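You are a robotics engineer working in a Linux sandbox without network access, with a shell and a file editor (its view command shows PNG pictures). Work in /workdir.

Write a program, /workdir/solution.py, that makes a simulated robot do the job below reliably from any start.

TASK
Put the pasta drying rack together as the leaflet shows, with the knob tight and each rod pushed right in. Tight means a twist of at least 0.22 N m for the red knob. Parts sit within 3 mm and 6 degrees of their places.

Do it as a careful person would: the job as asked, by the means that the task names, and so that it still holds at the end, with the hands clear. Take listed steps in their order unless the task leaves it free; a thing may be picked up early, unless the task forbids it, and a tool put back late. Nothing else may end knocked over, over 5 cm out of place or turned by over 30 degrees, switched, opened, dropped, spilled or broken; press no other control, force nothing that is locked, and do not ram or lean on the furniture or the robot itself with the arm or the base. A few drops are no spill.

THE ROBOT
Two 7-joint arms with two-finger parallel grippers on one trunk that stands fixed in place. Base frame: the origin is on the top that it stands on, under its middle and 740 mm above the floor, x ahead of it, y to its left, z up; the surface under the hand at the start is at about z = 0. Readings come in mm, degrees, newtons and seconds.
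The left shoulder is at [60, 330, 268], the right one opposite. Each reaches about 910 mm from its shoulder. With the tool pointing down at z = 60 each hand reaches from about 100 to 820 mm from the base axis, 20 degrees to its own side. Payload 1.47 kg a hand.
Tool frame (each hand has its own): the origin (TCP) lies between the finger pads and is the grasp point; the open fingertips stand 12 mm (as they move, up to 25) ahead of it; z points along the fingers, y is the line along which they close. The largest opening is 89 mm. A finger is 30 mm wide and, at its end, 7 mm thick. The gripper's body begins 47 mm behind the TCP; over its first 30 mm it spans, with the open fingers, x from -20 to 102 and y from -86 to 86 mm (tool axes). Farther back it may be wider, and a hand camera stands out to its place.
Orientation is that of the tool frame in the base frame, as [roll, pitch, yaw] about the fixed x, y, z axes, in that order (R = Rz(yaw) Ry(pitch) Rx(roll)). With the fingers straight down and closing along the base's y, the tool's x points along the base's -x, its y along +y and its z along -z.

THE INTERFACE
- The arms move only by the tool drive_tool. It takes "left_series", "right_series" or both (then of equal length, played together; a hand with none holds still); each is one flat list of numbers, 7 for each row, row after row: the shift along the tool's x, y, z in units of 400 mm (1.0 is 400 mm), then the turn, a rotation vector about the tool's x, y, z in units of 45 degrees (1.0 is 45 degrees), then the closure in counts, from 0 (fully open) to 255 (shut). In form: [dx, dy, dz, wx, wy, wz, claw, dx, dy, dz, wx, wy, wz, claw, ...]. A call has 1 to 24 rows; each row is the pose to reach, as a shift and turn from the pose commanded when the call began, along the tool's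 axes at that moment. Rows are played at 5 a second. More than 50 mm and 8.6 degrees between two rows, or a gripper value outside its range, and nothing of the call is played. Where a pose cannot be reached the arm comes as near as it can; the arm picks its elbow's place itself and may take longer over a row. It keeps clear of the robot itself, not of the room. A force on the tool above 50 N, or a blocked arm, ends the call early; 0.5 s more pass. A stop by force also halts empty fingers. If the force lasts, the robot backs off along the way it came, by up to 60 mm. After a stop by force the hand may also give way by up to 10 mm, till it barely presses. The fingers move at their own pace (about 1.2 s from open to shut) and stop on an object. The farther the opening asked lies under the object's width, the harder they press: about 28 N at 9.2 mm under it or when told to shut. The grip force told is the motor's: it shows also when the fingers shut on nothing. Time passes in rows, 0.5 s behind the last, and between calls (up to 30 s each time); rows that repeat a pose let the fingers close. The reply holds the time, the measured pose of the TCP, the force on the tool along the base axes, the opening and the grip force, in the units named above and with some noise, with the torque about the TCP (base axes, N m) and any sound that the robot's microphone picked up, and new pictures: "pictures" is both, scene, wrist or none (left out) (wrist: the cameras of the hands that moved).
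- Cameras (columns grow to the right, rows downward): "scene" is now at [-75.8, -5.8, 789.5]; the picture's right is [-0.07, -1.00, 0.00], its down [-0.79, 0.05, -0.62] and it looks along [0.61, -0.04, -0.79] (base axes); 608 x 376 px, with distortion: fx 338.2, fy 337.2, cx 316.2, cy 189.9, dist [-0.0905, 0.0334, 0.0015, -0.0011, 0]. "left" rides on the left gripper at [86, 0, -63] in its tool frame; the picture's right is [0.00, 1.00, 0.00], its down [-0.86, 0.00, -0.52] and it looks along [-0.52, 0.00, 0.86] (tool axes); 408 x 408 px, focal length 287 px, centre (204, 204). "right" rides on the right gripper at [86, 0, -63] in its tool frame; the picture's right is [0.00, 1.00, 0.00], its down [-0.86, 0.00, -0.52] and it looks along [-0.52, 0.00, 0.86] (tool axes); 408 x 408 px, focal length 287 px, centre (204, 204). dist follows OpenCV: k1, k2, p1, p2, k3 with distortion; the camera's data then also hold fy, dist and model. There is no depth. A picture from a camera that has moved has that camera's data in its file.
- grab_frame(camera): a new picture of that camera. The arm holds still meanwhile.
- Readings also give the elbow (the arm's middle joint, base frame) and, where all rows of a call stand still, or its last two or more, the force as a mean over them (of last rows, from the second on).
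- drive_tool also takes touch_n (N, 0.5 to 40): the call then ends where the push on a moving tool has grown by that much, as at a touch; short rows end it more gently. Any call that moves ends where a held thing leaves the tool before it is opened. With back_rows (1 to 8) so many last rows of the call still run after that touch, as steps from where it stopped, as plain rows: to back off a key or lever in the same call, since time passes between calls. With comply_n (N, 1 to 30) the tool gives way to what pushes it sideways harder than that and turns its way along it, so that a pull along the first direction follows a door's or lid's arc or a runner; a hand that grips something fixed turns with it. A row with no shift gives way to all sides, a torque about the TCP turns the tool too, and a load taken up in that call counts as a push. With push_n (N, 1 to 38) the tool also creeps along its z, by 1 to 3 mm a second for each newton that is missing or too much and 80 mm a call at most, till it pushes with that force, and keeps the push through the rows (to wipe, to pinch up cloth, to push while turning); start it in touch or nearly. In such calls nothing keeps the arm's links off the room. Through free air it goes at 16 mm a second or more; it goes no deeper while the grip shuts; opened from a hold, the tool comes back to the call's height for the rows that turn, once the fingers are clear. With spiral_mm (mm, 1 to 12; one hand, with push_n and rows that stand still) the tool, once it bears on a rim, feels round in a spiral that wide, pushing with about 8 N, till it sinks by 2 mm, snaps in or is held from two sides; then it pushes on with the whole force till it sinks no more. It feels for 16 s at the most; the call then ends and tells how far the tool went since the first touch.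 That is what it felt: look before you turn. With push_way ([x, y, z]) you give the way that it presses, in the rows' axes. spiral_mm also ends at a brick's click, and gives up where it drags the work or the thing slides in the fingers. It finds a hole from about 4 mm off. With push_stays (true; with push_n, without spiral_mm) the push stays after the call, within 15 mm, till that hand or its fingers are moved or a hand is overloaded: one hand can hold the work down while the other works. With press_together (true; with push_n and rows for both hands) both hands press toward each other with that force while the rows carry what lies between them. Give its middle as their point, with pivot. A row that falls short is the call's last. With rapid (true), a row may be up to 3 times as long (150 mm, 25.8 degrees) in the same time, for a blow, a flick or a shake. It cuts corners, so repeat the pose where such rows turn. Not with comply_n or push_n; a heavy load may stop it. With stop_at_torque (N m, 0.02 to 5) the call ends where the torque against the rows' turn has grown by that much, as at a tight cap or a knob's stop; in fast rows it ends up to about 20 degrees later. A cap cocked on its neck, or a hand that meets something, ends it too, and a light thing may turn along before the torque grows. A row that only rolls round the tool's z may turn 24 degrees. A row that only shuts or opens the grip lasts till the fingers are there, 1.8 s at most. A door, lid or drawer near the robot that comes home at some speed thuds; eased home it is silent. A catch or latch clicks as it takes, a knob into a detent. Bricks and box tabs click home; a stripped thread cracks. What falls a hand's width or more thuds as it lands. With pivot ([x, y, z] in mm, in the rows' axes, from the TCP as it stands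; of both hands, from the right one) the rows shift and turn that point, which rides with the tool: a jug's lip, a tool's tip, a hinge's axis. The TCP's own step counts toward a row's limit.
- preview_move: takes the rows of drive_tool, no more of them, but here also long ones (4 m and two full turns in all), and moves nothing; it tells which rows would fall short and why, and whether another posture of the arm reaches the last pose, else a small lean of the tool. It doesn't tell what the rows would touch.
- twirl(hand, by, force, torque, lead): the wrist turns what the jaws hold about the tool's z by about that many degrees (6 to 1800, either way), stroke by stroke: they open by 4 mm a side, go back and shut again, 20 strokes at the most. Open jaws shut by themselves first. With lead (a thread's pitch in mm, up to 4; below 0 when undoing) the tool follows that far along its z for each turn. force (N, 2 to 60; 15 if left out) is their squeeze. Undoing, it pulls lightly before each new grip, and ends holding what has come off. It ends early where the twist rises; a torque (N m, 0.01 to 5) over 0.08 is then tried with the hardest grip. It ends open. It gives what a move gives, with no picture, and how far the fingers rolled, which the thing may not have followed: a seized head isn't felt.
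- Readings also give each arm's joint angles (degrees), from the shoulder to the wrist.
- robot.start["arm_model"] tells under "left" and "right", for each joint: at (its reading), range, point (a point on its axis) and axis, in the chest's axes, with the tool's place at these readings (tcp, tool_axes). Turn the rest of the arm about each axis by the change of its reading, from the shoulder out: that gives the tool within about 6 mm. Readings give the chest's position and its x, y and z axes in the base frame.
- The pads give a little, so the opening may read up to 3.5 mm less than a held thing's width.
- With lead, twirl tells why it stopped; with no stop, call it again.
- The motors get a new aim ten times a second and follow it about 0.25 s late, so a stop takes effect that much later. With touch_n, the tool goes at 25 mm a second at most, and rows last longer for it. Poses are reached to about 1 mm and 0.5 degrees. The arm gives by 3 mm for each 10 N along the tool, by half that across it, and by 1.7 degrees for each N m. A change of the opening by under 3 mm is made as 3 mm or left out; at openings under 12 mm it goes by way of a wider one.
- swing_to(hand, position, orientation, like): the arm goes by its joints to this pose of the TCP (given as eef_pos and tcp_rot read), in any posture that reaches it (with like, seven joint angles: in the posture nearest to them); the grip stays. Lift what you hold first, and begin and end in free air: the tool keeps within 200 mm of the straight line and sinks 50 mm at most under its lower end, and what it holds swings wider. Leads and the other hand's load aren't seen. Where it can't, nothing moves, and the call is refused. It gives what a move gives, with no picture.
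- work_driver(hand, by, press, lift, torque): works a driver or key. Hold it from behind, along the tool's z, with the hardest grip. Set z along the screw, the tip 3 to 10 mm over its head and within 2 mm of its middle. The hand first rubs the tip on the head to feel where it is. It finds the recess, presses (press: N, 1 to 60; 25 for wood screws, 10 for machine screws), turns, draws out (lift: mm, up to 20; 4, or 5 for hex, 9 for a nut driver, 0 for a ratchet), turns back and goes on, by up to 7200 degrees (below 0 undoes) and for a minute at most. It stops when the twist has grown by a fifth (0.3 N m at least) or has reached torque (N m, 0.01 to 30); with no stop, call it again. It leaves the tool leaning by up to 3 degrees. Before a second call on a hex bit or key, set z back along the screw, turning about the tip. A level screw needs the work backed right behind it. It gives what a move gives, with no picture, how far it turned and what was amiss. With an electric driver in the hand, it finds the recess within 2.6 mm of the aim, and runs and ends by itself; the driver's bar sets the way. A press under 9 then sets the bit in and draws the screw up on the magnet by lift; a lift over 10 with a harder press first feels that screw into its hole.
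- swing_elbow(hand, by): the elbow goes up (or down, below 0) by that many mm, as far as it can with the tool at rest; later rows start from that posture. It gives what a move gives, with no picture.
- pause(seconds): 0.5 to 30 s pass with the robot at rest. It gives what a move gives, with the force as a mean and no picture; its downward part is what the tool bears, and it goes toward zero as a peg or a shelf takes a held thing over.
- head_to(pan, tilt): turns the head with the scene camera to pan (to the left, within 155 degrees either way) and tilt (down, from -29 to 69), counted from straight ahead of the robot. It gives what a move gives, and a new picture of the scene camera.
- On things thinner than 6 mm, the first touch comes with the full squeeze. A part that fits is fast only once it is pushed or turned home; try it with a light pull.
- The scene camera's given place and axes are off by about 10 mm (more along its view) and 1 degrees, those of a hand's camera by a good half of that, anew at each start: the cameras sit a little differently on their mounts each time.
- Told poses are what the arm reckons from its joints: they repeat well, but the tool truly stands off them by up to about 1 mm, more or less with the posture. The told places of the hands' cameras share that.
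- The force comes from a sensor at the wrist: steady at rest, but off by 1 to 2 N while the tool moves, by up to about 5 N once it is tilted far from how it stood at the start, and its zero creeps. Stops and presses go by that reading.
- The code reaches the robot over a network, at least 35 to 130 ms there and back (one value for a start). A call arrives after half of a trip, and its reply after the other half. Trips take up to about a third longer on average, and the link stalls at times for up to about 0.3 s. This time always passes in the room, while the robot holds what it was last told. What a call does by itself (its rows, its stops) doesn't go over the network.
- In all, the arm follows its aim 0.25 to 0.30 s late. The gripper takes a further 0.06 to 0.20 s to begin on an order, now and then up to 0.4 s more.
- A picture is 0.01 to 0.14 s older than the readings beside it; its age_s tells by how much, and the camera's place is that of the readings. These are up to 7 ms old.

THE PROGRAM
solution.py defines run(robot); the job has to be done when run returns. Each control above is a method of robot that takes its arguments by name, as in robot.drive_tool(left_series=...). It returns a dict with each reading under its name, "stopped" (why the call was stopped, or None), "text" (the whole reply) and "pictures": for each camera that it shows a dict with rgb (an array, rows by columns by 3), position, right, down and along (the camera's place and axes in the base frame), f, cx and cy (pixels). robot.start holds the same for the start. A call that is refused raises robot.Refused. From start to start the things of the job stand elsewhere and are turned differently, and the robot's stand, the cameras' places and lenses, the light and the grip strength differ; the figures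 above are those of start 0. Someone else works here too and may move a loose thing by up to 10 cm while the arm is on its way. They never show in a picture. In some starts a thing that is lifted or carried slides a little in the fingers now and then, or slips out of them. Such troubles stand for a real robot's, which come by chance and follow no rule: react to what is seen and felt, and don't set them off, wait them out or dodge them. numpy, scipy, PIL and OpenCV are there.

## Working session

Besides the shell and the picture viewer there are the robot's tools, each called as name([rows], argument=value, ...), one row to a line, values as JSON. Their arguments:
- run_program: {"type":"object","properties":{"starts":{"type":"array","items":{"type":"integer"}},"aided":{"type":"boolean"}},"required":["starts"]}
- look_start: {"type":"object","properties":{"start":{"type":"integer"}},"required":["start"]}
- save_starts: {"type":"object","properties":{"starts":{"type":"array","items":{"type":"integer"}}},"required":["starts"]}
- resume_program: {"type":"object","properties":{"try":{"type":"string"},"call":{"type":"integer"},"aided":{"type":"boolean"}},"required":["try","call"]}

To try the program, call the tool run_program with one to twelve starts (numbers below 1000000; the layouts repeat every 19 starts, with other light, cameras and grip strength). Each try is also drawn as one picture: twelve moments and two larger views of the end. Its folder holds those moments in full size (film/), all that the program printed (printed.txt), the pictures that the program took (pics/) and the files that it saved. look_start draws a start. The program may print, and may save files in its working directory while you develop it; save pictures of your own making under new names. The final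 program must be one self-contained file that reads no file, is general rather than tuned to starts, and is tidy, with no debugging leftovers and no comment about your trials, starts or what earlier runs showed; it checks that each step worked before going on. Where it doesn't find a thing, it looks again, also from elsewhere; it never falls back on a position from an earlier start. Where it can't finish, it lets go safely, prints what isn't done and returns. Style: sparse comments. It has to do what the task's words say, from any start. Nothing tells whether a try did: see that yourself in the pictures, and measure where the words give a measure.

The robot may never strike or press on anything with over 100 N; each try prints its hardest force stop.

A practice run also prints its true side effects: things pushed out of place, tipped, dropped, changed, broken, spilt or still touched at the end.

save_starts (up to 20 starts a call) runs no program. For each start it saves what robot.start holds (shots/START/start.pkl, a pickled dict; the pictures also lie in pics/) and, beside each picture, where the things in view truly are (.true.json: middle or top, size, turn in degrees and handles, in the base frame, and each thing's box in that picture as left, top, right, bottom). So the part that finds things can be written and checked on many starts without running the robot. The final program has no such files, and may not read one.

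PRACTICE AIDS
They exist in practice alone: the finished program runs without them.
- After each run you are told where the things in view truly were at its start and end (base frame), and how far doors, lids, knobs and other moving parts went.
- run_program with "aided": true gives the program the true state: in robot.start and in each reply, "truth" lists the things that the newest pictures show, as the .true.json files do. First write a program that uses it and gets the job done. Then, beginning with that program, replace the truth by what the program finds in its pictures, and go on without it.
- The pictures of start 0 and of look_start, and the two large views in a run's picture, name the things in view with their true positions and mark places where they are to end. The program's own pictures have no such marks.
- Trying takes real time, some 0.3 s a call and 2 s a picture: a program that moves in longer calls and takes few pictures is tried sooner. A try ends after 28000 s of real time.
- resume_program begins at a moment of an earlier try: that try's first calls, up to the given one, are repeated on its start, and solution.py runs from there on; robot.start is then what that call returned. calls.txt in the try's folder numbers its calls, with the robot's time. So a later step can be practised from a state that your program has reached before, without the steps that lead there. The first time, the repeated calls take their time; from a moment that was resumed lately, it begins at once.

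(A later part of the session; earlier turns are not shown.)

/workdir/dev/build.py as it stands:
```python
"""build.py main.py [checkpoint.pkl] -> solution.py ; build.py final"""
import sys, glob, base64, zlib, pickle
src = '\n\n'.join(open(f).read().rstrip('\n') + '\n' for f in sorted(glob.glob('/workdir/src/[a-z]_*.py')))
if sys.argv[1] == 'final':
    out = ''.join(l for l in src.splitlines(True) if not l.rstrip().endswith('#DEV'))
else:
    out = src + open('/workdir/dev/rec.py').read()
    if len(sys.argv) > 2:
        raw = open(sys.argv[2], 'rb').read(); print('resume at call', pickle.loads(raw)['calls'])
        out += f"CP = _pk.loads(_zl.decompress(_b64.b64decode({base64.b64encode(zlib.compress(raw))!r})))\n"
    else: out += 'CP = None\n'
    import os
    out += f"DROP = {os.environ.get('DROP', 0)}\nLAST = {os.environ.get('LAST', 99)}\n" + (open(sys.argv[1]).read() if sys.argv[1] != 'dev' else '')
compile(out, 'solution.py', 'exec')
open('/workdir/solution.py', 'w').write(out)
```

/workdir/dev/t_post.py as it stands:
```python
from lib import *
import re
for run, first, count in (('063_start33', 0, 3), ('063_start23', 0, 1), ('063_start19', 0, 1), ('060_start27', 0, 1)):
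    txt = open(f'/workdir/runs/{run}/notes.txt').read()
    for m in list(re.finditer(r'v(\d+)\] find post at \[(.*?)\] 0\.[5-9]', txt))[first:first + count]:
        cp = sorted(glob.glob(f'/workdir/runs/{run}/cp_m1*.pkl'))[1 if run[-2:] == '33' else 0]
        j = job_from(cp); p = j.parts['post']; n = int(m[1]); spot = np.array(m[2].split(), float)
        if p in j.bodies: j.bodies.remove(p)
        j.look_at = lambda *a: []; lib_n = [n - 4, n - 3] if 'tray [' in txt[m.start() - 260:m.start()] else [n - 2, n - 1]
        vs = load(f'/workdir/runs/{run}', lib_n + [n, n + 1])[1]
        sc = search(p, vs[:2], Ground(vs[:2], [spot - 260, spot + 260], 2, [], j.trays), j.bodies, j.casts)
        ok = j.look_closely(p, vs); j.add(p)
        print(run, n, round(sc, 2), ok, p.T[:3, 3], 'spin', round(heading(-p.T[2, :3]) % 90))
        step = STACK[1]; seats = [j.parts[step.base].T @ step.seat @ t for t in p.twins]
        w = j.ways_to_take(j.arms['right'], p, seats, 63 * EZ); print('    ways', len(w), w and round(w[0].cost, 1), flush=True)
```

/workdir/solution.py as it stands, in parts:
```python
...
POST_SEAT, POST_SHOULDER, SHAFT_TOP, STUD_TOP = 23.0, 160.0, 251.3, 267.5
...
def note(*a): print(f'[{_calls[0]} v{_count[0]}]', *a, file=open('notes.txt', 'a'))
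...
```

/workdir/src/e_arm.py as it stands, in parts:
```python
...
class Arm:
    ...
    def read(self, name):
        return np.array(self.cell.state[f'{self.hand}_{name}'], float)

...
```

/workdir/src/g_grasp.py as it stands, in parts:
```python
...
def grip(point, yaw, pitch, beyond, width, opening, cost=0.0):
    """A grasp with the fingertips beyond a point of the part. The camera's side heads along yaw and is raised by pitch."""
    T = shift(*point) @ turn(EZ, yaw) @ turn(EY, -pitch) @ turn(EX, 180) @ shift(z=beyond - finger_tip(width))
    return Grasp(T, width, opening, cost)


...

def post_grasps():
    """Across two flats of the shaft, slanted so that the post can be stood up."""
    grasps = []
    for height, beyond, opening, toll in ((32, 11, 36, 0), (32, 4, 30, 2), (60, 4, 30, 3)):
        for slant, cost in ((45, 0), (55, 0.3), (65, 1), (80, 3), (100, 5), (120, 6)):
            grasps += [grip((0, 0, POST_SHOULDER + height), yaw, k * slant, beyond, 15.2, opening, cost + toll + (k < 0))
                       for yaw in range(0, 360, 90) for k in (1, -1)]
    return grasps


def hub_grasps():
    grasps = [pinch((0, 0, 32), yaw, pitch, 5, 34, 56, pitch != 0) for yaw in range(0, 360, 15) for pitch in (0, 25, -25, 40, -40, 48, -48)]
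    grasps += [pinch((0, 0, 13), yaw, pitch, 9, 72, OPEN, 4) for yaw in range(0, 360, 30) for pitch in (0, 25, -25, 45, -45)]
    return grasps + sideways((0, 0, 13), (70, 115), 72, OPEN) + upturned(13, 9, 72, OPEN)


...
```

```bash
cd /workdir; cat src/j_build.py src/z_run.py
```

```text
# ---------------------------------------------------------------- the leaflet's steps

# Heights over the seat: where the part is clear of the rack, where its hole or tenon engages, where it is let go
# and up to where it counts as on. The play is how far it may sit off its seat.
Fit = namedtuple('Fit', 'part base seat clear entry drop proud play')
LOOSE, CLAMPED = (0.35, 0.35, 0.3, 0.2, 0.2, 2.5), (0.15, 0.15, 0.15, 0.05, 0.05, 0.5)
STACK = [
    Fit('arched foot', 'notched foot', turn(EZ, 90), 12, 12, 0, 2.5, (0.5, 0.5, 0.2, 0.1, 0.1, 1)),
    Fit('post', 'arched foot', shift(z=1), 23, 23, 0, 2.5, (0.4, 0.4, 0.3, 0.4, 0.4, 1.5)),
    Fit('pale hub', 'post', shift(z=160), 107.5, 91.3, 12, 2.5, LOOSE),
    Fit('collar', 'post', shift(z=198), 69.5, 53.3, 2, 2.5, LOOSE),
    Fit('dark hub', 'post', shift(z=214), 53.5, 37.3, 0, 2.5, LOOSE),
    Fit('washer', 'post', shift(z=252), 15.5, 15.5, 3.5, 2.5, LOOSE),
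    Fit('knob', 'post', shift(z=254.5), 13, 13, 5, 9.5, (0.3, 0.3, 4, 0.5, 0.5, 3))]
# Where the rods belong, opposite ones in turn.
BORES = [(hub, turn(EZ, first + 90 * k) @ shift(HUB_R - BORE_DEPTH + ROD_HALF, 0, BORE_Z) @ turn(EY, 90))
         for hub, first in FIRST_BORE.items() for k in (0, 2, 1, 3)]
# A rod has play in its bore: it droops, and may stand askew or proud.
PIVOT = shift(z=-65)
DROOP = PIVOT @ turn(EY, 2.1) @ inv(PIVOT)
NEAR_BORE, IN_BORE = (1.5, 1.5, 3, 2.5, 1, 0.01), (0.4, 0.3, 3, 1.0, 0.5, 0.01)
PROUD, ASKEW = 1.7, 0.7
# The knob is spun down till it takes the first twist; a last turn goes on to the second, or till the fingers slip.
TWIST, FIRM = 0.3, 0.45


def off_seat(rod):
    """How far a rod's middle stands from its seat: down, sideways and out."""
    return (inv(rod.seat) @ rod.place)[:3, 3]


class Builder(Handler):
    """Puts the rack together."""

    def __init__(self, robot):
        super().__init__(robot)
        self.done, self.filled = set(), {}

    def choose_site(self):
        """Where on the table the crossed feet have most room, near the middle of both arms' reach."""
        foot = self.parts['notched foot']
        things = [b for b in self.bodies if b is not foot and b not in self.trays]
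        points = np.concatenate([apply(b.T, b.shape.skin) for b in things])
        tree = cKDTree(points[points[:, 2] < 60, :2])
        rim = np.array([(x, y, 0) for x in np.linspace(-110, 110, 9) for y in (-22, 0, 22)])
        rim = np.r_[rim, apply(turn(EZ, 90), rim)]
        centres = apply(self.leaflet.T, [(x, y, 0) for x in range(160, 280, 6) for y in range(-240, 240, 3)]) * [1, 1, 0]
        best = []
        for yaw in range(0, 90, 3):
            points = centres[:, None] + apply(turn(EZ, yaw), rim)
            free = tree.query(points[..., :2], distance_upper_bound=60)[0] - 15
            for tray in self.trays:
                free = np.minimum(free, (np.abs(apply(inv(tray.T), points)[..., :2]) - TRAY_HALF).max(-1))
            cost = 8 * np.exp(-free.min(1) / 6) + np.linalg.norm(centres - (475, 30, 0), axis=1) / 60
            best.append((cost.min(), upright(*centres[cost.argmin()], yaw)))
        note('site', min(best, key=lambda b: b[0])[1][:2, 3], heading(min(best, key=lambda b: b[0])[1][:3, 0]), min(b[0] for b in best))  #DEV
        return min(best, key=lambda b: b[0])[1]

    def set_foot(self):
        foot, site = self.parts['notched foot'], self.choose_site()
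        places = [site @ spin for spin in spins(4)]
        arm = self.take(self.either_arm(foot), places, 45 * EZ)
        self.put_down(arm, places)
        foot.T = upright(*foot.T[:2, 3], 0, heading(foot.T[:3, 0]))
        score = locate([self.look(arm.hand)], foot, (2, 2, 0.5, 0.05, 0.05, 2), self.bodies, tries=600)
        note(f' foot {score:.2f}', foot.T[:3, 3])  #DEV
        if score < 0.5:
            raise self.lose(foot)
        foot.seat, foot.play = np.eye(4), (1.5, 1.5, 0.3, 0.05, 0.05, 1)

    def sits(self, step):
        part = self.parts[step.part]
        off = inv(self.parts[step.base].T @ step.seat) @ part.T
        return not part.hand and np.hypot(*off[:2, 3]) < 2.5 and abs(off[2, 3]) < step.proud and lean(off) < 4

    def lower_on(self, step):
        """Sets a part on its base from above."""
        part, base = self.parts[step.part], self.parts[step.base]
        seats = [step.seat @ twin for twin in part.twins]
        arm = self.take(self.either_arm(part), [shift(z=step.drop) @ base.T @ s for s in seats], (step.clear + 40 - step.drop) * EZ)
        k, track = self.bring(arm, [base.T @ s for s in seats], (step.clear + 40, step.clear + 6, step.drop))

        def lifted(height):
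            return shift(z=height) @ base.T @ seats[k] @ turn(EZ, twist)

        def height():
            return (part.at(self.tools) - lifted(0))[2, 3]

        def sinks():
            for _ in range(3):
                arm.slide((step.drop - 1.5 - height()) * EZ, 2.5, touch_n=4)
                note(' down', bool(self.state['stopped']), gap(part.at(self.tools), lifted(0)), arm.force)  #DEV
                if height() < step.drop + 5.5:
                    return True
            if height() < step.entry - 20:
                return True
            arm.slide((step.clear + 6 - height()) * EZ, 5)
            return False

        mouth, aide, earlier = apply(base.T @ step.seat, (0, 0, step.entry + 5)), arm.other, []
        blur = self.watch(aide, mouth, track)
        for attempt, twist in enumerate((0, 0, 2, -2)):
            if attempt or blur > 0.35:
                earlier = [self.look(aide.hand)]
                self.watch(aide, mouth, track, also=[aide.T])
            self.line_up(arm, lambda: lifted(step.clear + 6), earlier)
            if self.feel_in(arm, lifted(step.entry), (0, 0, 0), min(6, step.entry - step.drop - 4.5), 0.6, 3, 6) and sinks():
                break
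        else:
            raise self.put_back(arm)
        arm.let_go()
        if step.part != 'knob':
            part.T = lifted(0)
        if self.measure(self.both(arm), {part: (1, 1, 3, 2, 2, 3)})[part].share < 0.36:
            raise self.lose(part)

    def fit_part(self, number):
        step = STACK[number]
        part, base = self.parts[step.part], self.parts[step.base]
        part.aim = base, step.seat, step.clear
        if part.at(self.tools)[2, 2] < -0.6:
            raise self.tip_over(part)
        if not self.sits(step):
            self.lower_on(step)
        note(' off', gap(inv(base.T @ step.seat) @ part.T, np.eye(4)))  #DEV
        if not self.sits(step):
            raise self.lose(part)
        part.mount(base, min((step.seat @ twin for twin in part.twins), key=lambda s: apart(base.T @ s, part.T)[1]))
        part.play = step.play

    def undo(self, part, step):
        """Notes that a part has come off the rack, and gives the exception that says so."""
        part.place, part.base, part.seat = part.T, None, None
        self.done.remove(step)
        return self.lose(part)

    def tighten(self):
        """One hand holds the pale hub while the other screws the knob down."""
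        knob, post = self.parts['knob'], self.parts['post']
        arm = min(self.arms.values(), key=lambda a: a.distance(knob) + 100 * (a.hand == 'left'))

        def tools():
            return [post.T @ shift(z=knob.place[2, 3]) @ pinch((0, 0, 20), yaw, 0, 9, 34, 46).T for yaw in range(0, 360, 20)]

        def check(views):
            if self.measure(views)[knob].share < 0.33:
                raise self.undo(knob, (self.fit_part, len(STACK) - 1))

        arm.open_to(56)
        options = arm.postures([[T @ shift(z=-HOVER), T] for T in tools()], np.zeros(18), arm.room(skip=self.rack, other=[]), 5, 0.3)
        options.sort(key=lambda option: option[0] + abs(option[2][0][6]) / 40)
        k, _, helps = self.team_up(arm, options, SIDE_HOLDS, [g.cost for g in SIDE_HOLDS], [self.parts['pale hub']], range(0, 360, 30))
        self.take_hold(arm.other, helps, SIDE_HOLDS, self.look(arm.hand))
        check(self.both(arm))
        if arm.drive(tools()[k], 5, touch_n=4):
            arm.let_go()
            raise Failed('the knob could not be gripped')
        arm.settle(tools()[k], EZ)
        arm.open_to(46)
        for _ in range(8):
            stopped = self.call('twirl', hand=arm.hand, by=900, force=15, torque=TWIST, lead=1.0)['stopped'] or ''
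            note(' twirl', stopped, self.state.get('fingers rolled'), f'{(arm.T - tools()[k])[2, 3]:.1f}', arm.width, arm.force)  #DEV
            if 'rose to the torque' in stopped:
                arm.open_to(0)
                arm.drive(arm.T @ turn(EZ, 66), turn_step=3, stop_at_torque=FIRM)
                note(' firm', self.state['stopped'], arm.read('ft_torque'), arm.read('finger_force'))  #DEV
            if stopped:
                break
        arm.let_go()
        views, knob.place = self.both(arm), knob.seat
        locate(views, knob, knob.play, self.bodies)
        check(views)
        note(' knob', gap(knob.place, knob.seat))  #DEV
        arm.other.let_go(-HOVER * arm.other.T[:3, 2])
        if 'rose to the torque' not in stopped or (knob.place - knob.seat)[2, 3] > 3:
            raise Failed('the knob does not get tight')
        knob.play = LOOSE

    def fix_stack(self):
        """Measures how the hubs ended up turned. The tight knob now keeps all that is on the post in place."""
        views = self.find_rack()
        for name in FIRST_BORE:
            locate(views, self.parts[name], (0.3, 0.3, 0.3, 0.2, 0.2, 4), self.bodies, [(0.5, 0.1)] * len(views), 300)
            note(f' {name}', gap(self.parts[name].place, self.parts[name].seat))  #DEV
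        self.measure(views)
        for part in self.rack[2:]:
            part.seat = part.place
        for part in self.rack[3:]:
            part.play = CLAMPED

    def rod_choices(self):
        """The arm that is nearer to the rods leaves the other those it can reach. Either may take one that has fallen."""
        loose = [rod for rod in self.rods if rod.seat is None]
        far = max(self.arms.values(), key=lambda a: a.distance(loose[0]))
        loose.sort(key=far.distance)
        fallen = [choice for rod in loose if rod.origin is not None for choice in self.either_arm(rod)]
        return list(dict.fromkeys([(far, loose[0]), (far.other, loose[-1]), *fallen]))

    def insert(self, hub, bore):
        """One hand holds the rack by its top while the other slides a rod into the bore."""
        post, seats, out = self.parts['post'], [bore @ spin for spin in spins(12)], (hub.T @ bore)[:3, 2]
        arm = self.take(self.rod_choices(), [hub.T @ s for s in seats], 55 * out)
        rod, aide, mouth = arm.load, arm.other, apply(hub.T @ bore, (0, 0, -50))
        rod.aim = hub, bore @ DROOP, BORE_DEPTH - 6
        tools = [hub.T @ s @ inv(rod.T) for s in seats]
        routes = [[shift(*55 * out) @ T, shift(*28 * out) @ T, T, T @ shift(z=-50)] for T in tools]
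        options = arm.postures(routes, [1.5 * (1 + T[2, 2]) for T in tools], arm.room(gripper_balls(24, 10), other=[]), 5, 0.3)
        if not options:
            raise self.put_back(arm)
        costs = [g.cost for g in TOP_HOLDS] + 2 * np.log(self.blurs(aide, [post.T @ g.T for g in TOP_HOLDS], options[0][2], mouth, out))
        k, track, helps = self.team_up(arm, options, TOP_HOLDS, costs, [*self.rack, *self.filled.values(), rod])
        self.watch(aide, mouth, track, out, [post.T @ TOP_HOLDS[helps[0][1]].T])
        views = self.both(arm)
        self.check_load(arm, views)
        self.measure(views, {rod: IN_HAND})
        self.take_hold(aide, helps, TOP_HOLDS, views[1])

        def drawn(length):
            return hub.T @ seats[k] @ shift(z=length)

        def proud():
            return (inv(drawn(0)) @ rod.at(self.tools))[2, 3]

        def sinks():
            for push in (4, 8, 12):
                stopped = arm.slide(-(max(proud(), 0) + 9) * out, 1.4, touch_n=push)
                felt = proud()  #DEV
                self.measure(self.both(arm), {rod: IN_HAND})
                note(f' in {bool(stopped)} felt {felt:.1f}', apply(inv(drawn(0)) @ rod.at(self.tools), (0, 0, -ROD_HALF)) + ROD_HALF * EZ, arm.force)  #DEV
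                if stopped and proud() < 2:
                    return True
            if proud() < BORE_DEPTH / 3:
                return True
            arm.slide((BORE_DEPTH + 10 - proud()) * out, 5)
            return False

        for _ in range(3):
            self.line_up(arm, lambda: drawn(BORE_DEPTH + 7), views[1:])
            if self.feel_in(arm, drawn(BORE_DEPTH), (0, 0, -ROD_HALF), 12, 1.3, 6, 3) and sinks():
                break
        else:
            raise Failed('a rod does not go in')
        place = bore @ DROOP @ shift(z=max(proud(), 0))
        arm.drive(hub.T @ bore @ DROOP @ inv(hub.T @ bore) @ arm.T, 1.5, touch_n=3)
        note(' drooped', bool(self.state['stopped']), arm.force)  #DEV
        arm.let_go()
        rod.T = hub.T @ place
        score = locate(self.both(arm), rod, (2, 2, 1.5, 1, 1, 1.5), self.bodies, [(1, 0.15)] * 2, 600)
        note(f' rod {score:.2f}')  #DEV
        aide.let_go()
        if score < 0.4:
            raise self.lose(rod)
        return rod

    def fit_rod(self, number):
        hub, bore = self.parts[BORES[number][0]], BORES[number][1]
        tips = {rod: apply(inv(hub.T @ bore) @ rod.T, (0, 0, -ROD_HALF)) + ROD_HALF * EZ for rod in self.rods if not rod.hand}
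        rod = next((r for r, tip in tips.items() if np.hypot(*tip[:2]) < 4 and abs(tip[2]) < BORE_DEPTH - 4), None) or self.insert(hub, bore)
        rod.mount(hub, bore @ DROOP, PIVOT)
        note(' sits', gap(inv(bore) @ rod.place, np.eye(4)))  #DEV
        self.filled[number] = rod

    def pressing(self, rod):
        """The way out along a rod, the slant of the push, and tool poses with the edge of the shut fingers at its end.

        Pushed straight, a drooping rod wedges; so the push also carries its end towards the bore's axis."""
        bore, end = rod.base.T @ rod.seat @ inv(DROOP), apply(rod.T, ROD_HALF * EZ)
        out = unit(bore[:3, 2] * [1, 1, 0])
        slant = out + np.cross(out, np.cross(end - bore[:3, 3], out)) / 12
        poses = [shift(*end) @ turn(out, roll) @ grip(15 * out, heading(out) + side, 0, 14, 0, 0).T
                 for side in (0, 180) for roll in (0, 25, -25)]
        return out, slant, poses

    def press_home(self, pair):
        """Both hands push two opposite rods to the bottom of their bores at once."""
        arms, ends, outs, ways = list(self.arms.values()), {}, {}, {}

        def options(arm, rod, other):
            out, slant, poses = self.pressing(rod)
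            routes = [[shift(*(20 * out + 45 * EZ)) @ T, shift(*8 * slant) @ T, shift(*-10 * slant) @ T] for T in poses]
            return arm.postures(routes, [0, 1, 1] * 2, arm.room(gripper_balls(0), [rod], other), 5, 0.3)

        def cost(rods):
            return sum(min((option[0] for option in options(arm, rod, [])), default=99) for arm, rod in zip(arms, rods))

        for arm, rod, other in zip(arms, min(pair, pair[::-1], key=cost), ([], None)):
            outs[arm], slant, poses = self.pressing(rod)
            ways[arm] = -(18 + off_seat(rod)[2]) * slant
            arm.open_to(0)
            ends[arm] = shift(*8 * slant) @ poses[arm.follow(options(arm, rod, other), alone=other is not None)[1]]
        if any(arm.drive(ends[arm], 5, touch_n=4) for arm in arms):
            raise Failed('the way to the end of a rod is blocked')
        stopped = self.slide_both(ways, 1.4, touch_n=6)
        span = sum(apply(arm.T, (0, 0, finger_tip(0) - 14)) @ outs[arm] for arm in arms)
        note(f' pressed {bool(stopped)} span {span:.1f}', [a.force for a in arms])  #DEV
        pressed(self, pair, outs)  #DEV
        self.slide_both({arm: 20 * out for arm, out in outs.items()}, 4)
        self.slide_both({arm: 45 * EZ for arm in arms}, 15)
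        for arm in arms:
            arm.open_to(OPEN)
        if not stopped or span > 2 * (HUB_R - BORE_DEPTH + 2 * ROD_HALF + 15) + 5:
            raise Failed('two rods do not go right in')

    def straighten(self, rod, views):
        """Closes two fingers round the rod's end, just short of a grip, which swings it into the middle of its play."""
        def tools():
            return [rod.base.T @ rod.seat @ g.T for g in FORKS]

        routes, fork = [[T @ shift(z=-45), T] for T in tools()], FORKS[0]
        plans = [(arm, arm.postures(routes, [g.cost for g in FORKS], arm.room(gripper_balls(fork.opening), [rod], []), 5, 0.3))
                 for arm in self.arms.values()]
        arm, options = min(plans, key=lambda plan: plan[1][0][0] if plan[1] else np.inf)
        arm.open_to(fork.opening)
        k = arm.follow(options, alone=True)[1]
        self.measure([self.look(arm.hand), *views], dict.fromkeys(self.rods, IN_BORE))
        note(f' straighten {rod.name} {arm.hand} {k}', off_seat(rod))  #DEV
        if not arm.drive(tools()[k], 5, touch_n=3):
            arm.settle(tools()[k], -arm.T[:3, 2])
            arm.open_to(fork.width)
        note('  fork', self.state['stopped'], arm.width, arm.force)  #DEV
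        arm.let_go()

    def see_rods(self):
        """Measures the rack and its rods. One that is gone from its bore has to be put in again. Returns the views from above."""
        views, spot = self.find_rack(), apply(self.rack[0].T, (0, 0, 200))
        for arm in self.arms.values():
            views += self.look_at(arm, spot, 290, around(self.ahead - arm.chain.side * 80), (12, 22, 32))
        self.measure(views)
        for number, rod in self.filled.items():
            if locate(views, rod, NEAR_BORE, self.bodies, [(0.5, 0.1)] * len(views), 1000) < 0.4:
                del self.filled[number]
                raise self.undo(rod, (self.fit_rod, number))
        self.measure(views, dict.fromkeys(self.rods, IN_BORE))
        note(' final proud', np.array([off_seat(rod)[2] for rod in self.filled.values()]), 'askew', np.array([off_seat(rod)[1] for rod in self.filled.values()]))  #DEV
        true_rods(self, views)  #DEV
        return views[-2:]

    def inspect(self):
        """Pushes in the rods that stand proud and straightens those that stand askew. A second round mends what is left."""
        views = self.see_rods()
        for leeway in (ASKEW, 2 * ASKEW):
            for k in range(0, len(BORES), 2):
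                pair = self.filled[k], self.filled[k + 1]
                if max(off_seat(rod)[2] for rod in pair) > PROUD + self.dither / 8:
                    self.press_home(pair)
                    views = self.see_rods()
            askew = [rod for rod in self.rods if abs(off_seat(rod)[1]) > leeway]
            for rod in askew:
                with suppress(Failed):
                    self.straighten(rod, views)
            if askew:
                views = self.see_rods()
        if max(off_seat(rod)[2] for rod in self.rods) > PROUD + 1:
            raise Failed('a rod is not right in')

    def pending(self):
        """The steps that are not done, in the leaflet's order: name, and method with arguments."""
        steps = [('finding the parts', (self.survey,)), ('placing the notched foot', (self.set_foot,))]
        steps += [(f'fitting the {step.part}', (self.fit_part, k)) for k, step in enumerate(STACK)]
        steps += [('tightening the knob', (self.tighten,)), ('finding the bores', (self.fix_stack,))]
        steps += [(f'putting in rod {k + 1}', (self.fit_rod, k)) for k in range(len(BORES))]
        steps.append(('making sure that all rods are right in', (self.inspect,)))
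        return [step for step in steps if step[1] not in self.done]

    def build(self):
        """Does the steps in turn. After a mishap it looks round and tries again, a little differently."""
        mishaps, troubled = Counter(), False
        while self.pending():
            name, step = self.pending()[0]
            self.dither = 1.5 * mishaps[name]
            begin(self, name)  #DEV
            try:
                if (self.survey,) in self.done and (troubled or not set(self.parts.values()) <= set(self.bodies)):
                    self.recover()
                troubled = False
                step[0](*step[1:])
                self.done.add(step)
            except (Failed, self.robot.Refused):
                mishap_note(self)  #DEV
                mishaps[name] += 1
                troubled = True
                if mishaps[name] > 6:
                    raise

    def clear_away(self):
        """Sets down what is still held and takes both hands away from the rack."""
        troubles, self.dither = (Failed, self.robot.Refused), 0.0
        for arm in self.arms.values():
            with suppress(*troubles):
                if not arm.load and arm.claw == 255:
                    arm.let_go()
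        for arm in self.arms.values():
            with suppress(*troubles):
                if arm.load:
                    self.put_back(arm)
            with suppress(*troubles):
                if arm.load:
                    arm.slide(-arm.T[2, 3] * EZ, 5, touch_n=3)
                    arm.let_go()
            with suppress(*troubles):
                arm.park()
def run(robot):
    job = Builder(robot)
    job = dev_job(job)  #DEV
    try:
        job.build()
        print('The rack is together, with the knob tight and all eight rods pushed in.')
    except (Failed, robot.Refused) as reason:
        print(f'Stopped, because {reason}. Not done: {", ".join(name for name, _ in job.pending())}.')
    finally:
        job.clear_away()
```

```bash
cd /workdir; grep -n "def post_shape" -A14 src/b_shapes.py; grep -n "def check_hold" -A16 src/e_arm.py; grep -n "post" src/f_parts.py src/h_survey.py
```

```text
147:def post_shape():
148-    s = Shape()
149-    for z0, z1, end in ((0, POST_SEAT, 0), (POST_SHOULDER, SHAFT_TOP, SHAFT_TOP)):
150-        for x, y in ((1, 1), (-1, 1), (-1, -1), (1, -1)):
151-            s.line((7.6 * x, 7.6 * y, z0), (7.6 * x, 7.6 * y, z1))
152-        s.square(7.6, end)
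153-    s.box((-7.6, 7.6), (-7.6, 7.6), (0, SHAFT_TOP))
154-    s.ring(16, shift(z=POST_SEAT))
155-    s.ring(16, shift(z=POST_SHOULDER))
156-    s.drum(16, POST_SEAT, POST_SEAT + 9)
157-    s.drum(16, POST_SEAT + 8, POST_SEAT + 18, 0, 13)
158-    s.drum(13.1, POST_SEAT + 17, POST_SHOULDER - 17)
159-    s.drum(13, POST_SHOULDER - 18, POST_SHOULDER - 8, 0, 16)
160-    s.drum(16, POST_SHOULDER - 9, POST_SHOULDER)
161-    s.drum(3.5, SHAFT_TOP - 1, STUD_TOP - 1)
197:    def check_hold(self):
198-        part = self.load
199-        if part and abs(self.width - part.held_width + 1.5) > 4:
200-            part.T, part.hand = part.at(self.cell.tools), None
201-            raise self.cell.lose(part)
202-
203-    def act(self, name, **arguments):
204-        """Makes a move. Returns why it stopped short, if it did."""
205-        stopped = self.cell.call(name, **arguments)['stopped']
206-        self.check_hold()
207-        return stopped
208-
209-    def swing(self, goal):
210-        """One straight swing of the joints, halved where the tool would stray too far for a single call."""
211-        places = self.chain.tcp(np.linspace(self.q, goal, 9))[:, :3, 3]
212-        stray = np.linalg.norm(places - np.linspace(places[0], places[-1], 9), axis=1).max()
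213-        if stray > 130 or places[:, 2].min() < min(places[0, 2], places[-1, 2]) - 30:
src/f_parts.py:13:        self.slender = name == 'post' or name.startswith('rod')
src/f_parts.py:32:    s = post_shape()
src/f_parts.py:35:    parts.append(Part('post', s, 'pale', rests, spins(4), post_grasps(), guises=askew))
src/h_survey.py:48:        options = arm.postures([[gaze(target, distance, a, t)] for a, t in ways], costs, arm.room(other=[]), 20)
src/h_survey.py:153:        post, washer = self.parts['post'], self.parts['washer']
src/h_survey.py:154:        if post in self.bodies and post.T[2, 3] > 31:
src/h_survey.py:155:            self.add(Body('cradle', props_shape((50, 133), 6, 21, 38), upright(*post.T[:2, 3], 0, heading(post.T[:3, 2]))))
```

```bash
cd /workdir; python3 - <<'E'
p='src/g_grasp.py'
s=open(p).read()
old=s[s.index('def post_grasps():'):s.index('def hub_grasps():')]
new='''def post_grasps():
    """Across two flats of the shaft, or round the waist if it has rolled; slanted so that the post can be stood up."""
    grasps = []
    for height, step, beyond, width, opening, toll in ((192, 90, 11, 15.2, 36, 0), (192, 90, 4, 15.2, 30, 2), (220, 90, 4, 15.2, 30, 3),
                                                       (100, 30, 8, 26, 40, 7), (80, 30, 8, 26, 40, 7)):
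        for slant, cost in ((45, 0), (55, 0.3), (65, 1), (80, 3), (100, 5), (120, 6)):
            grasps += [grip((0, 0, height), yaw, k * slant, beyond, width, opening, cost + toll + (k < 0))
                       for yaw in range(0, 360, step) for k in (1, -1)]
    return grasps


'''
s=s.replace(old,new)
open(p,'w').write(s)
E
grep -n "^POST_SEAT\|POST_SHOULDER *[,=]" src/b_shapes.py | head -3; cat dev/lib.py | head -30; cd dev; python3 build.py dev >/dev/null 2>&1; cd ..; LAST=9 python3 dev/build.py dev; cd dev; time OMP_NUM_THREADS=1 python3 t_post.py
```

```text
4:POST_SEAT, POST_SHOULDER, SHAFT_TOP, STUD_TOP = 23.0, 160.0, 251.3, 267.5
149:    for z0, z1, end in ((0, POST_SEAT, 0), (POST_SHOULDER, SHAFT_TOP, SHAFT_TOP)):
"""from lib import *  : loads all of src into this namespace, with helpers for offline work"""
import glob, pickle, sys, json, time, os
for _f in sorted(glob.glob('/workdir/src/[a-y]_*.py')):
    exec(compile(open(_f).read(), _f, 'exec'))
np.set_printoptions(precision=2, suppress=True, linewidth=200)
note = print
class FakeRobot:
    class Refused(Exception): pass
    def __init__(s, start): s.start = start
def shot(i): return pickle.load(open(f'/workdir/shots/{i}/start.pkl', 'rb'))
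def truth(i):
    seen = {}
    for c in ['scene', 'left', 'right']:
        for t in json.load(open(f'/workdir/shots/{i}/pics/000_{c}.true.json'))['things']: seen[(t['name'], tuple(t['centre']))] = t
    return list(seen.values())
def paint(view, bodies, scenery=(), sc=2, camera=None):
    im = cv2.resize(np.ascontiguousarray(view.rgb[..., ::-1]), None, fx=sc, fy=sc, interpolation=cv2.INTER_CUBIC)
    for k, b in enumerate(bodies):
        P = view.edges(b, scenery, camera)[0]
        for p in (view.project(P, camera)[0] + .5) * sc - .5: cv2.circle(im, tuple(np.round(p * 8).astype(int)), 8, [(0, 255, 0), (255, 255, 0), (255, 0, 255), (0, 255, 255)][k % 4], -1, cv2.LINE_AA, 3)
    return im
def mosaic(ims, cols, out='/tmp/s.png'):
    h = max(i.shape[0] for i in ims); w = max(i.shape[1] for i in ims)
    W = np.zeros(((len(ims) + cols - 1) // cols * h, cols * w, 3), np.uint8)
    for k, im in enumerate(ims): W[k // cols * h:k // cols * h + im.shape[0], k % cols * w:k % cols * w + im.shape[1]] = im
    cv2.imwrite(out, W)
def rundir(i):
    return sorted(d for d in glob.glob(f'/workdir/runs/00[678]_start{i}'))[-1]
def load(d, numbers=None, cell=None, start=None):
    """views recorded in a run folder"""
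 closely [0.8  0.8  0.8  0.63 0.63 0.8  0.8  0.8  0.8  0.63 0.63 0.8 ] [ 0.06 -0.06 -0.27  0.15  0.49 -0.08]
063_start33 43 0.81 True [ 448.06 -493.28   44.48] spin 38
    ways 75 9.3
 closely [0.81 0.81 0.81 0.58 0.81 0.81 0.81 0.81 0.81 0.58 0.81 0.81] [ 0.54  0.17 -0.19  4.37 89.66 -8.36]
063_start33 51 0.84 True [ 447.97 -493.65   44.38] spin 39
    ways 75 9.3
 closely [0.8  0.8  0.75 0.57 0.79 0.8  0.8  0.8  0.75 0.57 0.79 0.8 ] [-0.07 -0.05 -0.02 -0.05 -0.25  0.06]
063_start33 58 0.85 True [ 448.06 -493.69   44.84] spin 39
    ways 75 9.3
 closely [0.87 0.87 0.87 0.67 0.87 0.87 0.87 0.87 0.87 0.67 0.87 0.87] [-0.09 -0.16  0.37 -0.09  2.18  0.04]
063_start23 45 0.85 True [ 462.19 -495.75   34.2 ] spin 85
    ways 57 1.6
 closely [0.85 0.85 0.84 0.72 0.79 0.85 0.85 0.85 0.84 0.72 0.79 0.85] [-0.09  0.11  0.04 -0.    2.64 -0.02]
063_start19 41 0.83 True [ 462.97 -396.17   34.87] spin 85
    ways 58 2.1
 closely [0.82 0.81 0.74 0.6  0.81 0.81 0.82 0.82 0.76 0.67 0.82 0.82] [ 0.13  0.64  0.09  0.03 -0.06  0.02]
060_start27 41 0.83 True [ 464.92 -492.28   56.67] spin 1
    ways 11 8.8
real	2m23.425s
user	2m19.210s
sys	0m1.860s
```

```bash
cd /workdir; python3 - <<'E'
p='src/g_grasp.py'
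s=open(p).read()
old=s[s.index('def post_grasps():'):s.index('def hub_grasps():')]
new='''def post_grasps():
    """Across two flats of the shaft, or round the waist if it has rolled; slanted so that the post can be stood up."""
    flats = [(POST_SHOULDER + rise, 90, beyond, 15.2, opening, toll)
             for rise, beyond, opening, toll in ((32, 11, 36, 0), (32, 4, 30, 2), (60, 4, 30, 3))]
    grasps = []
    for height, step, beyond, width, opening, toll in flats + [(height, 30, 8, 26, 40, 7) for height in (100, 80)]:
        for slant, cost in ((45, 0), (55, 0.3), (65, 1), (80, 3), (100, 5), (120, 6)):
            grasps += [grip((0, 0, height), yaw, k * slant, beyond, width, opening, cost + toll + (k < 0))
                       for yaw in range(0, 360, step) for k in (1, -1)]
    return grasps


'''
s=s.replace(old,new)
open(p,'w').write(s)
E
python3 dev/build.py final; python3 dev/lint.py; wc solution.py; grep -c "DEV\|note(" solution.py; grep -n "open(\|pickle\|truth\|\.json" solution.py | head; head -40 solution.py; cd dev; (time OMP_NUM_THREADS=1 python3 dry.py 13) 2>&1 | tail -8
```

```text
undefined set()
2411 lines; over 130: 25 over 140: 7 max 145
  2411  15542 121859 solution.py
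0
"""Assembles the pasta drying rack: feet, post, hubs, collar, washer, knob, then eight rods."""
from collections import Counter, namedtuple
from contextlib import suppress

import cv2
import numpy as np
from scipy.sparse import csr_matrix
from scipy.spatial import cKDTree
from scipy.spatial.distance import cdist
from scipy.spatial.transform import Rotation

EX, EY, EZ = np.eye(3)
HANDS = ('left', 'right')


class Failed(Exception):
    """A step could not be done."""


# ---------------------------------------------------------------- poses (4 x 4, mm and degrees)

def unit(v):
    return np.asarray(v, float) / np.linalg.norm(v)


def shift(x=0.0, y=0.0, z=0.0):
    T = np.eye(4)
    T[:3, 3] = x, y, z
    return T


def turn(axis, angle):
    T = np.eye(4)
    T[:3, :3] = cv2.Rodrigues(np.radians(angle) * np.asarray(axis, float))[0]
    return T


def pose(R, p):
    T = np.eye(4)
    T[:3, :3], T[:3, 3] = R, p
13 laden swings 32 length 5655 deg 1551 risk 665 zmax 327 dmin 18 | left 0 calls 408 swing 8614 cpu 210 rss 144 site [503.65  -9.64] 90

real	3m31.832s
user	3m30.796s
sys	0m0.232s
```

```bash
cd /workdir; cp -r src bak/ctx17a; cp solution.py bak/final_ctx17a.py
```

```text
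(no output)
```

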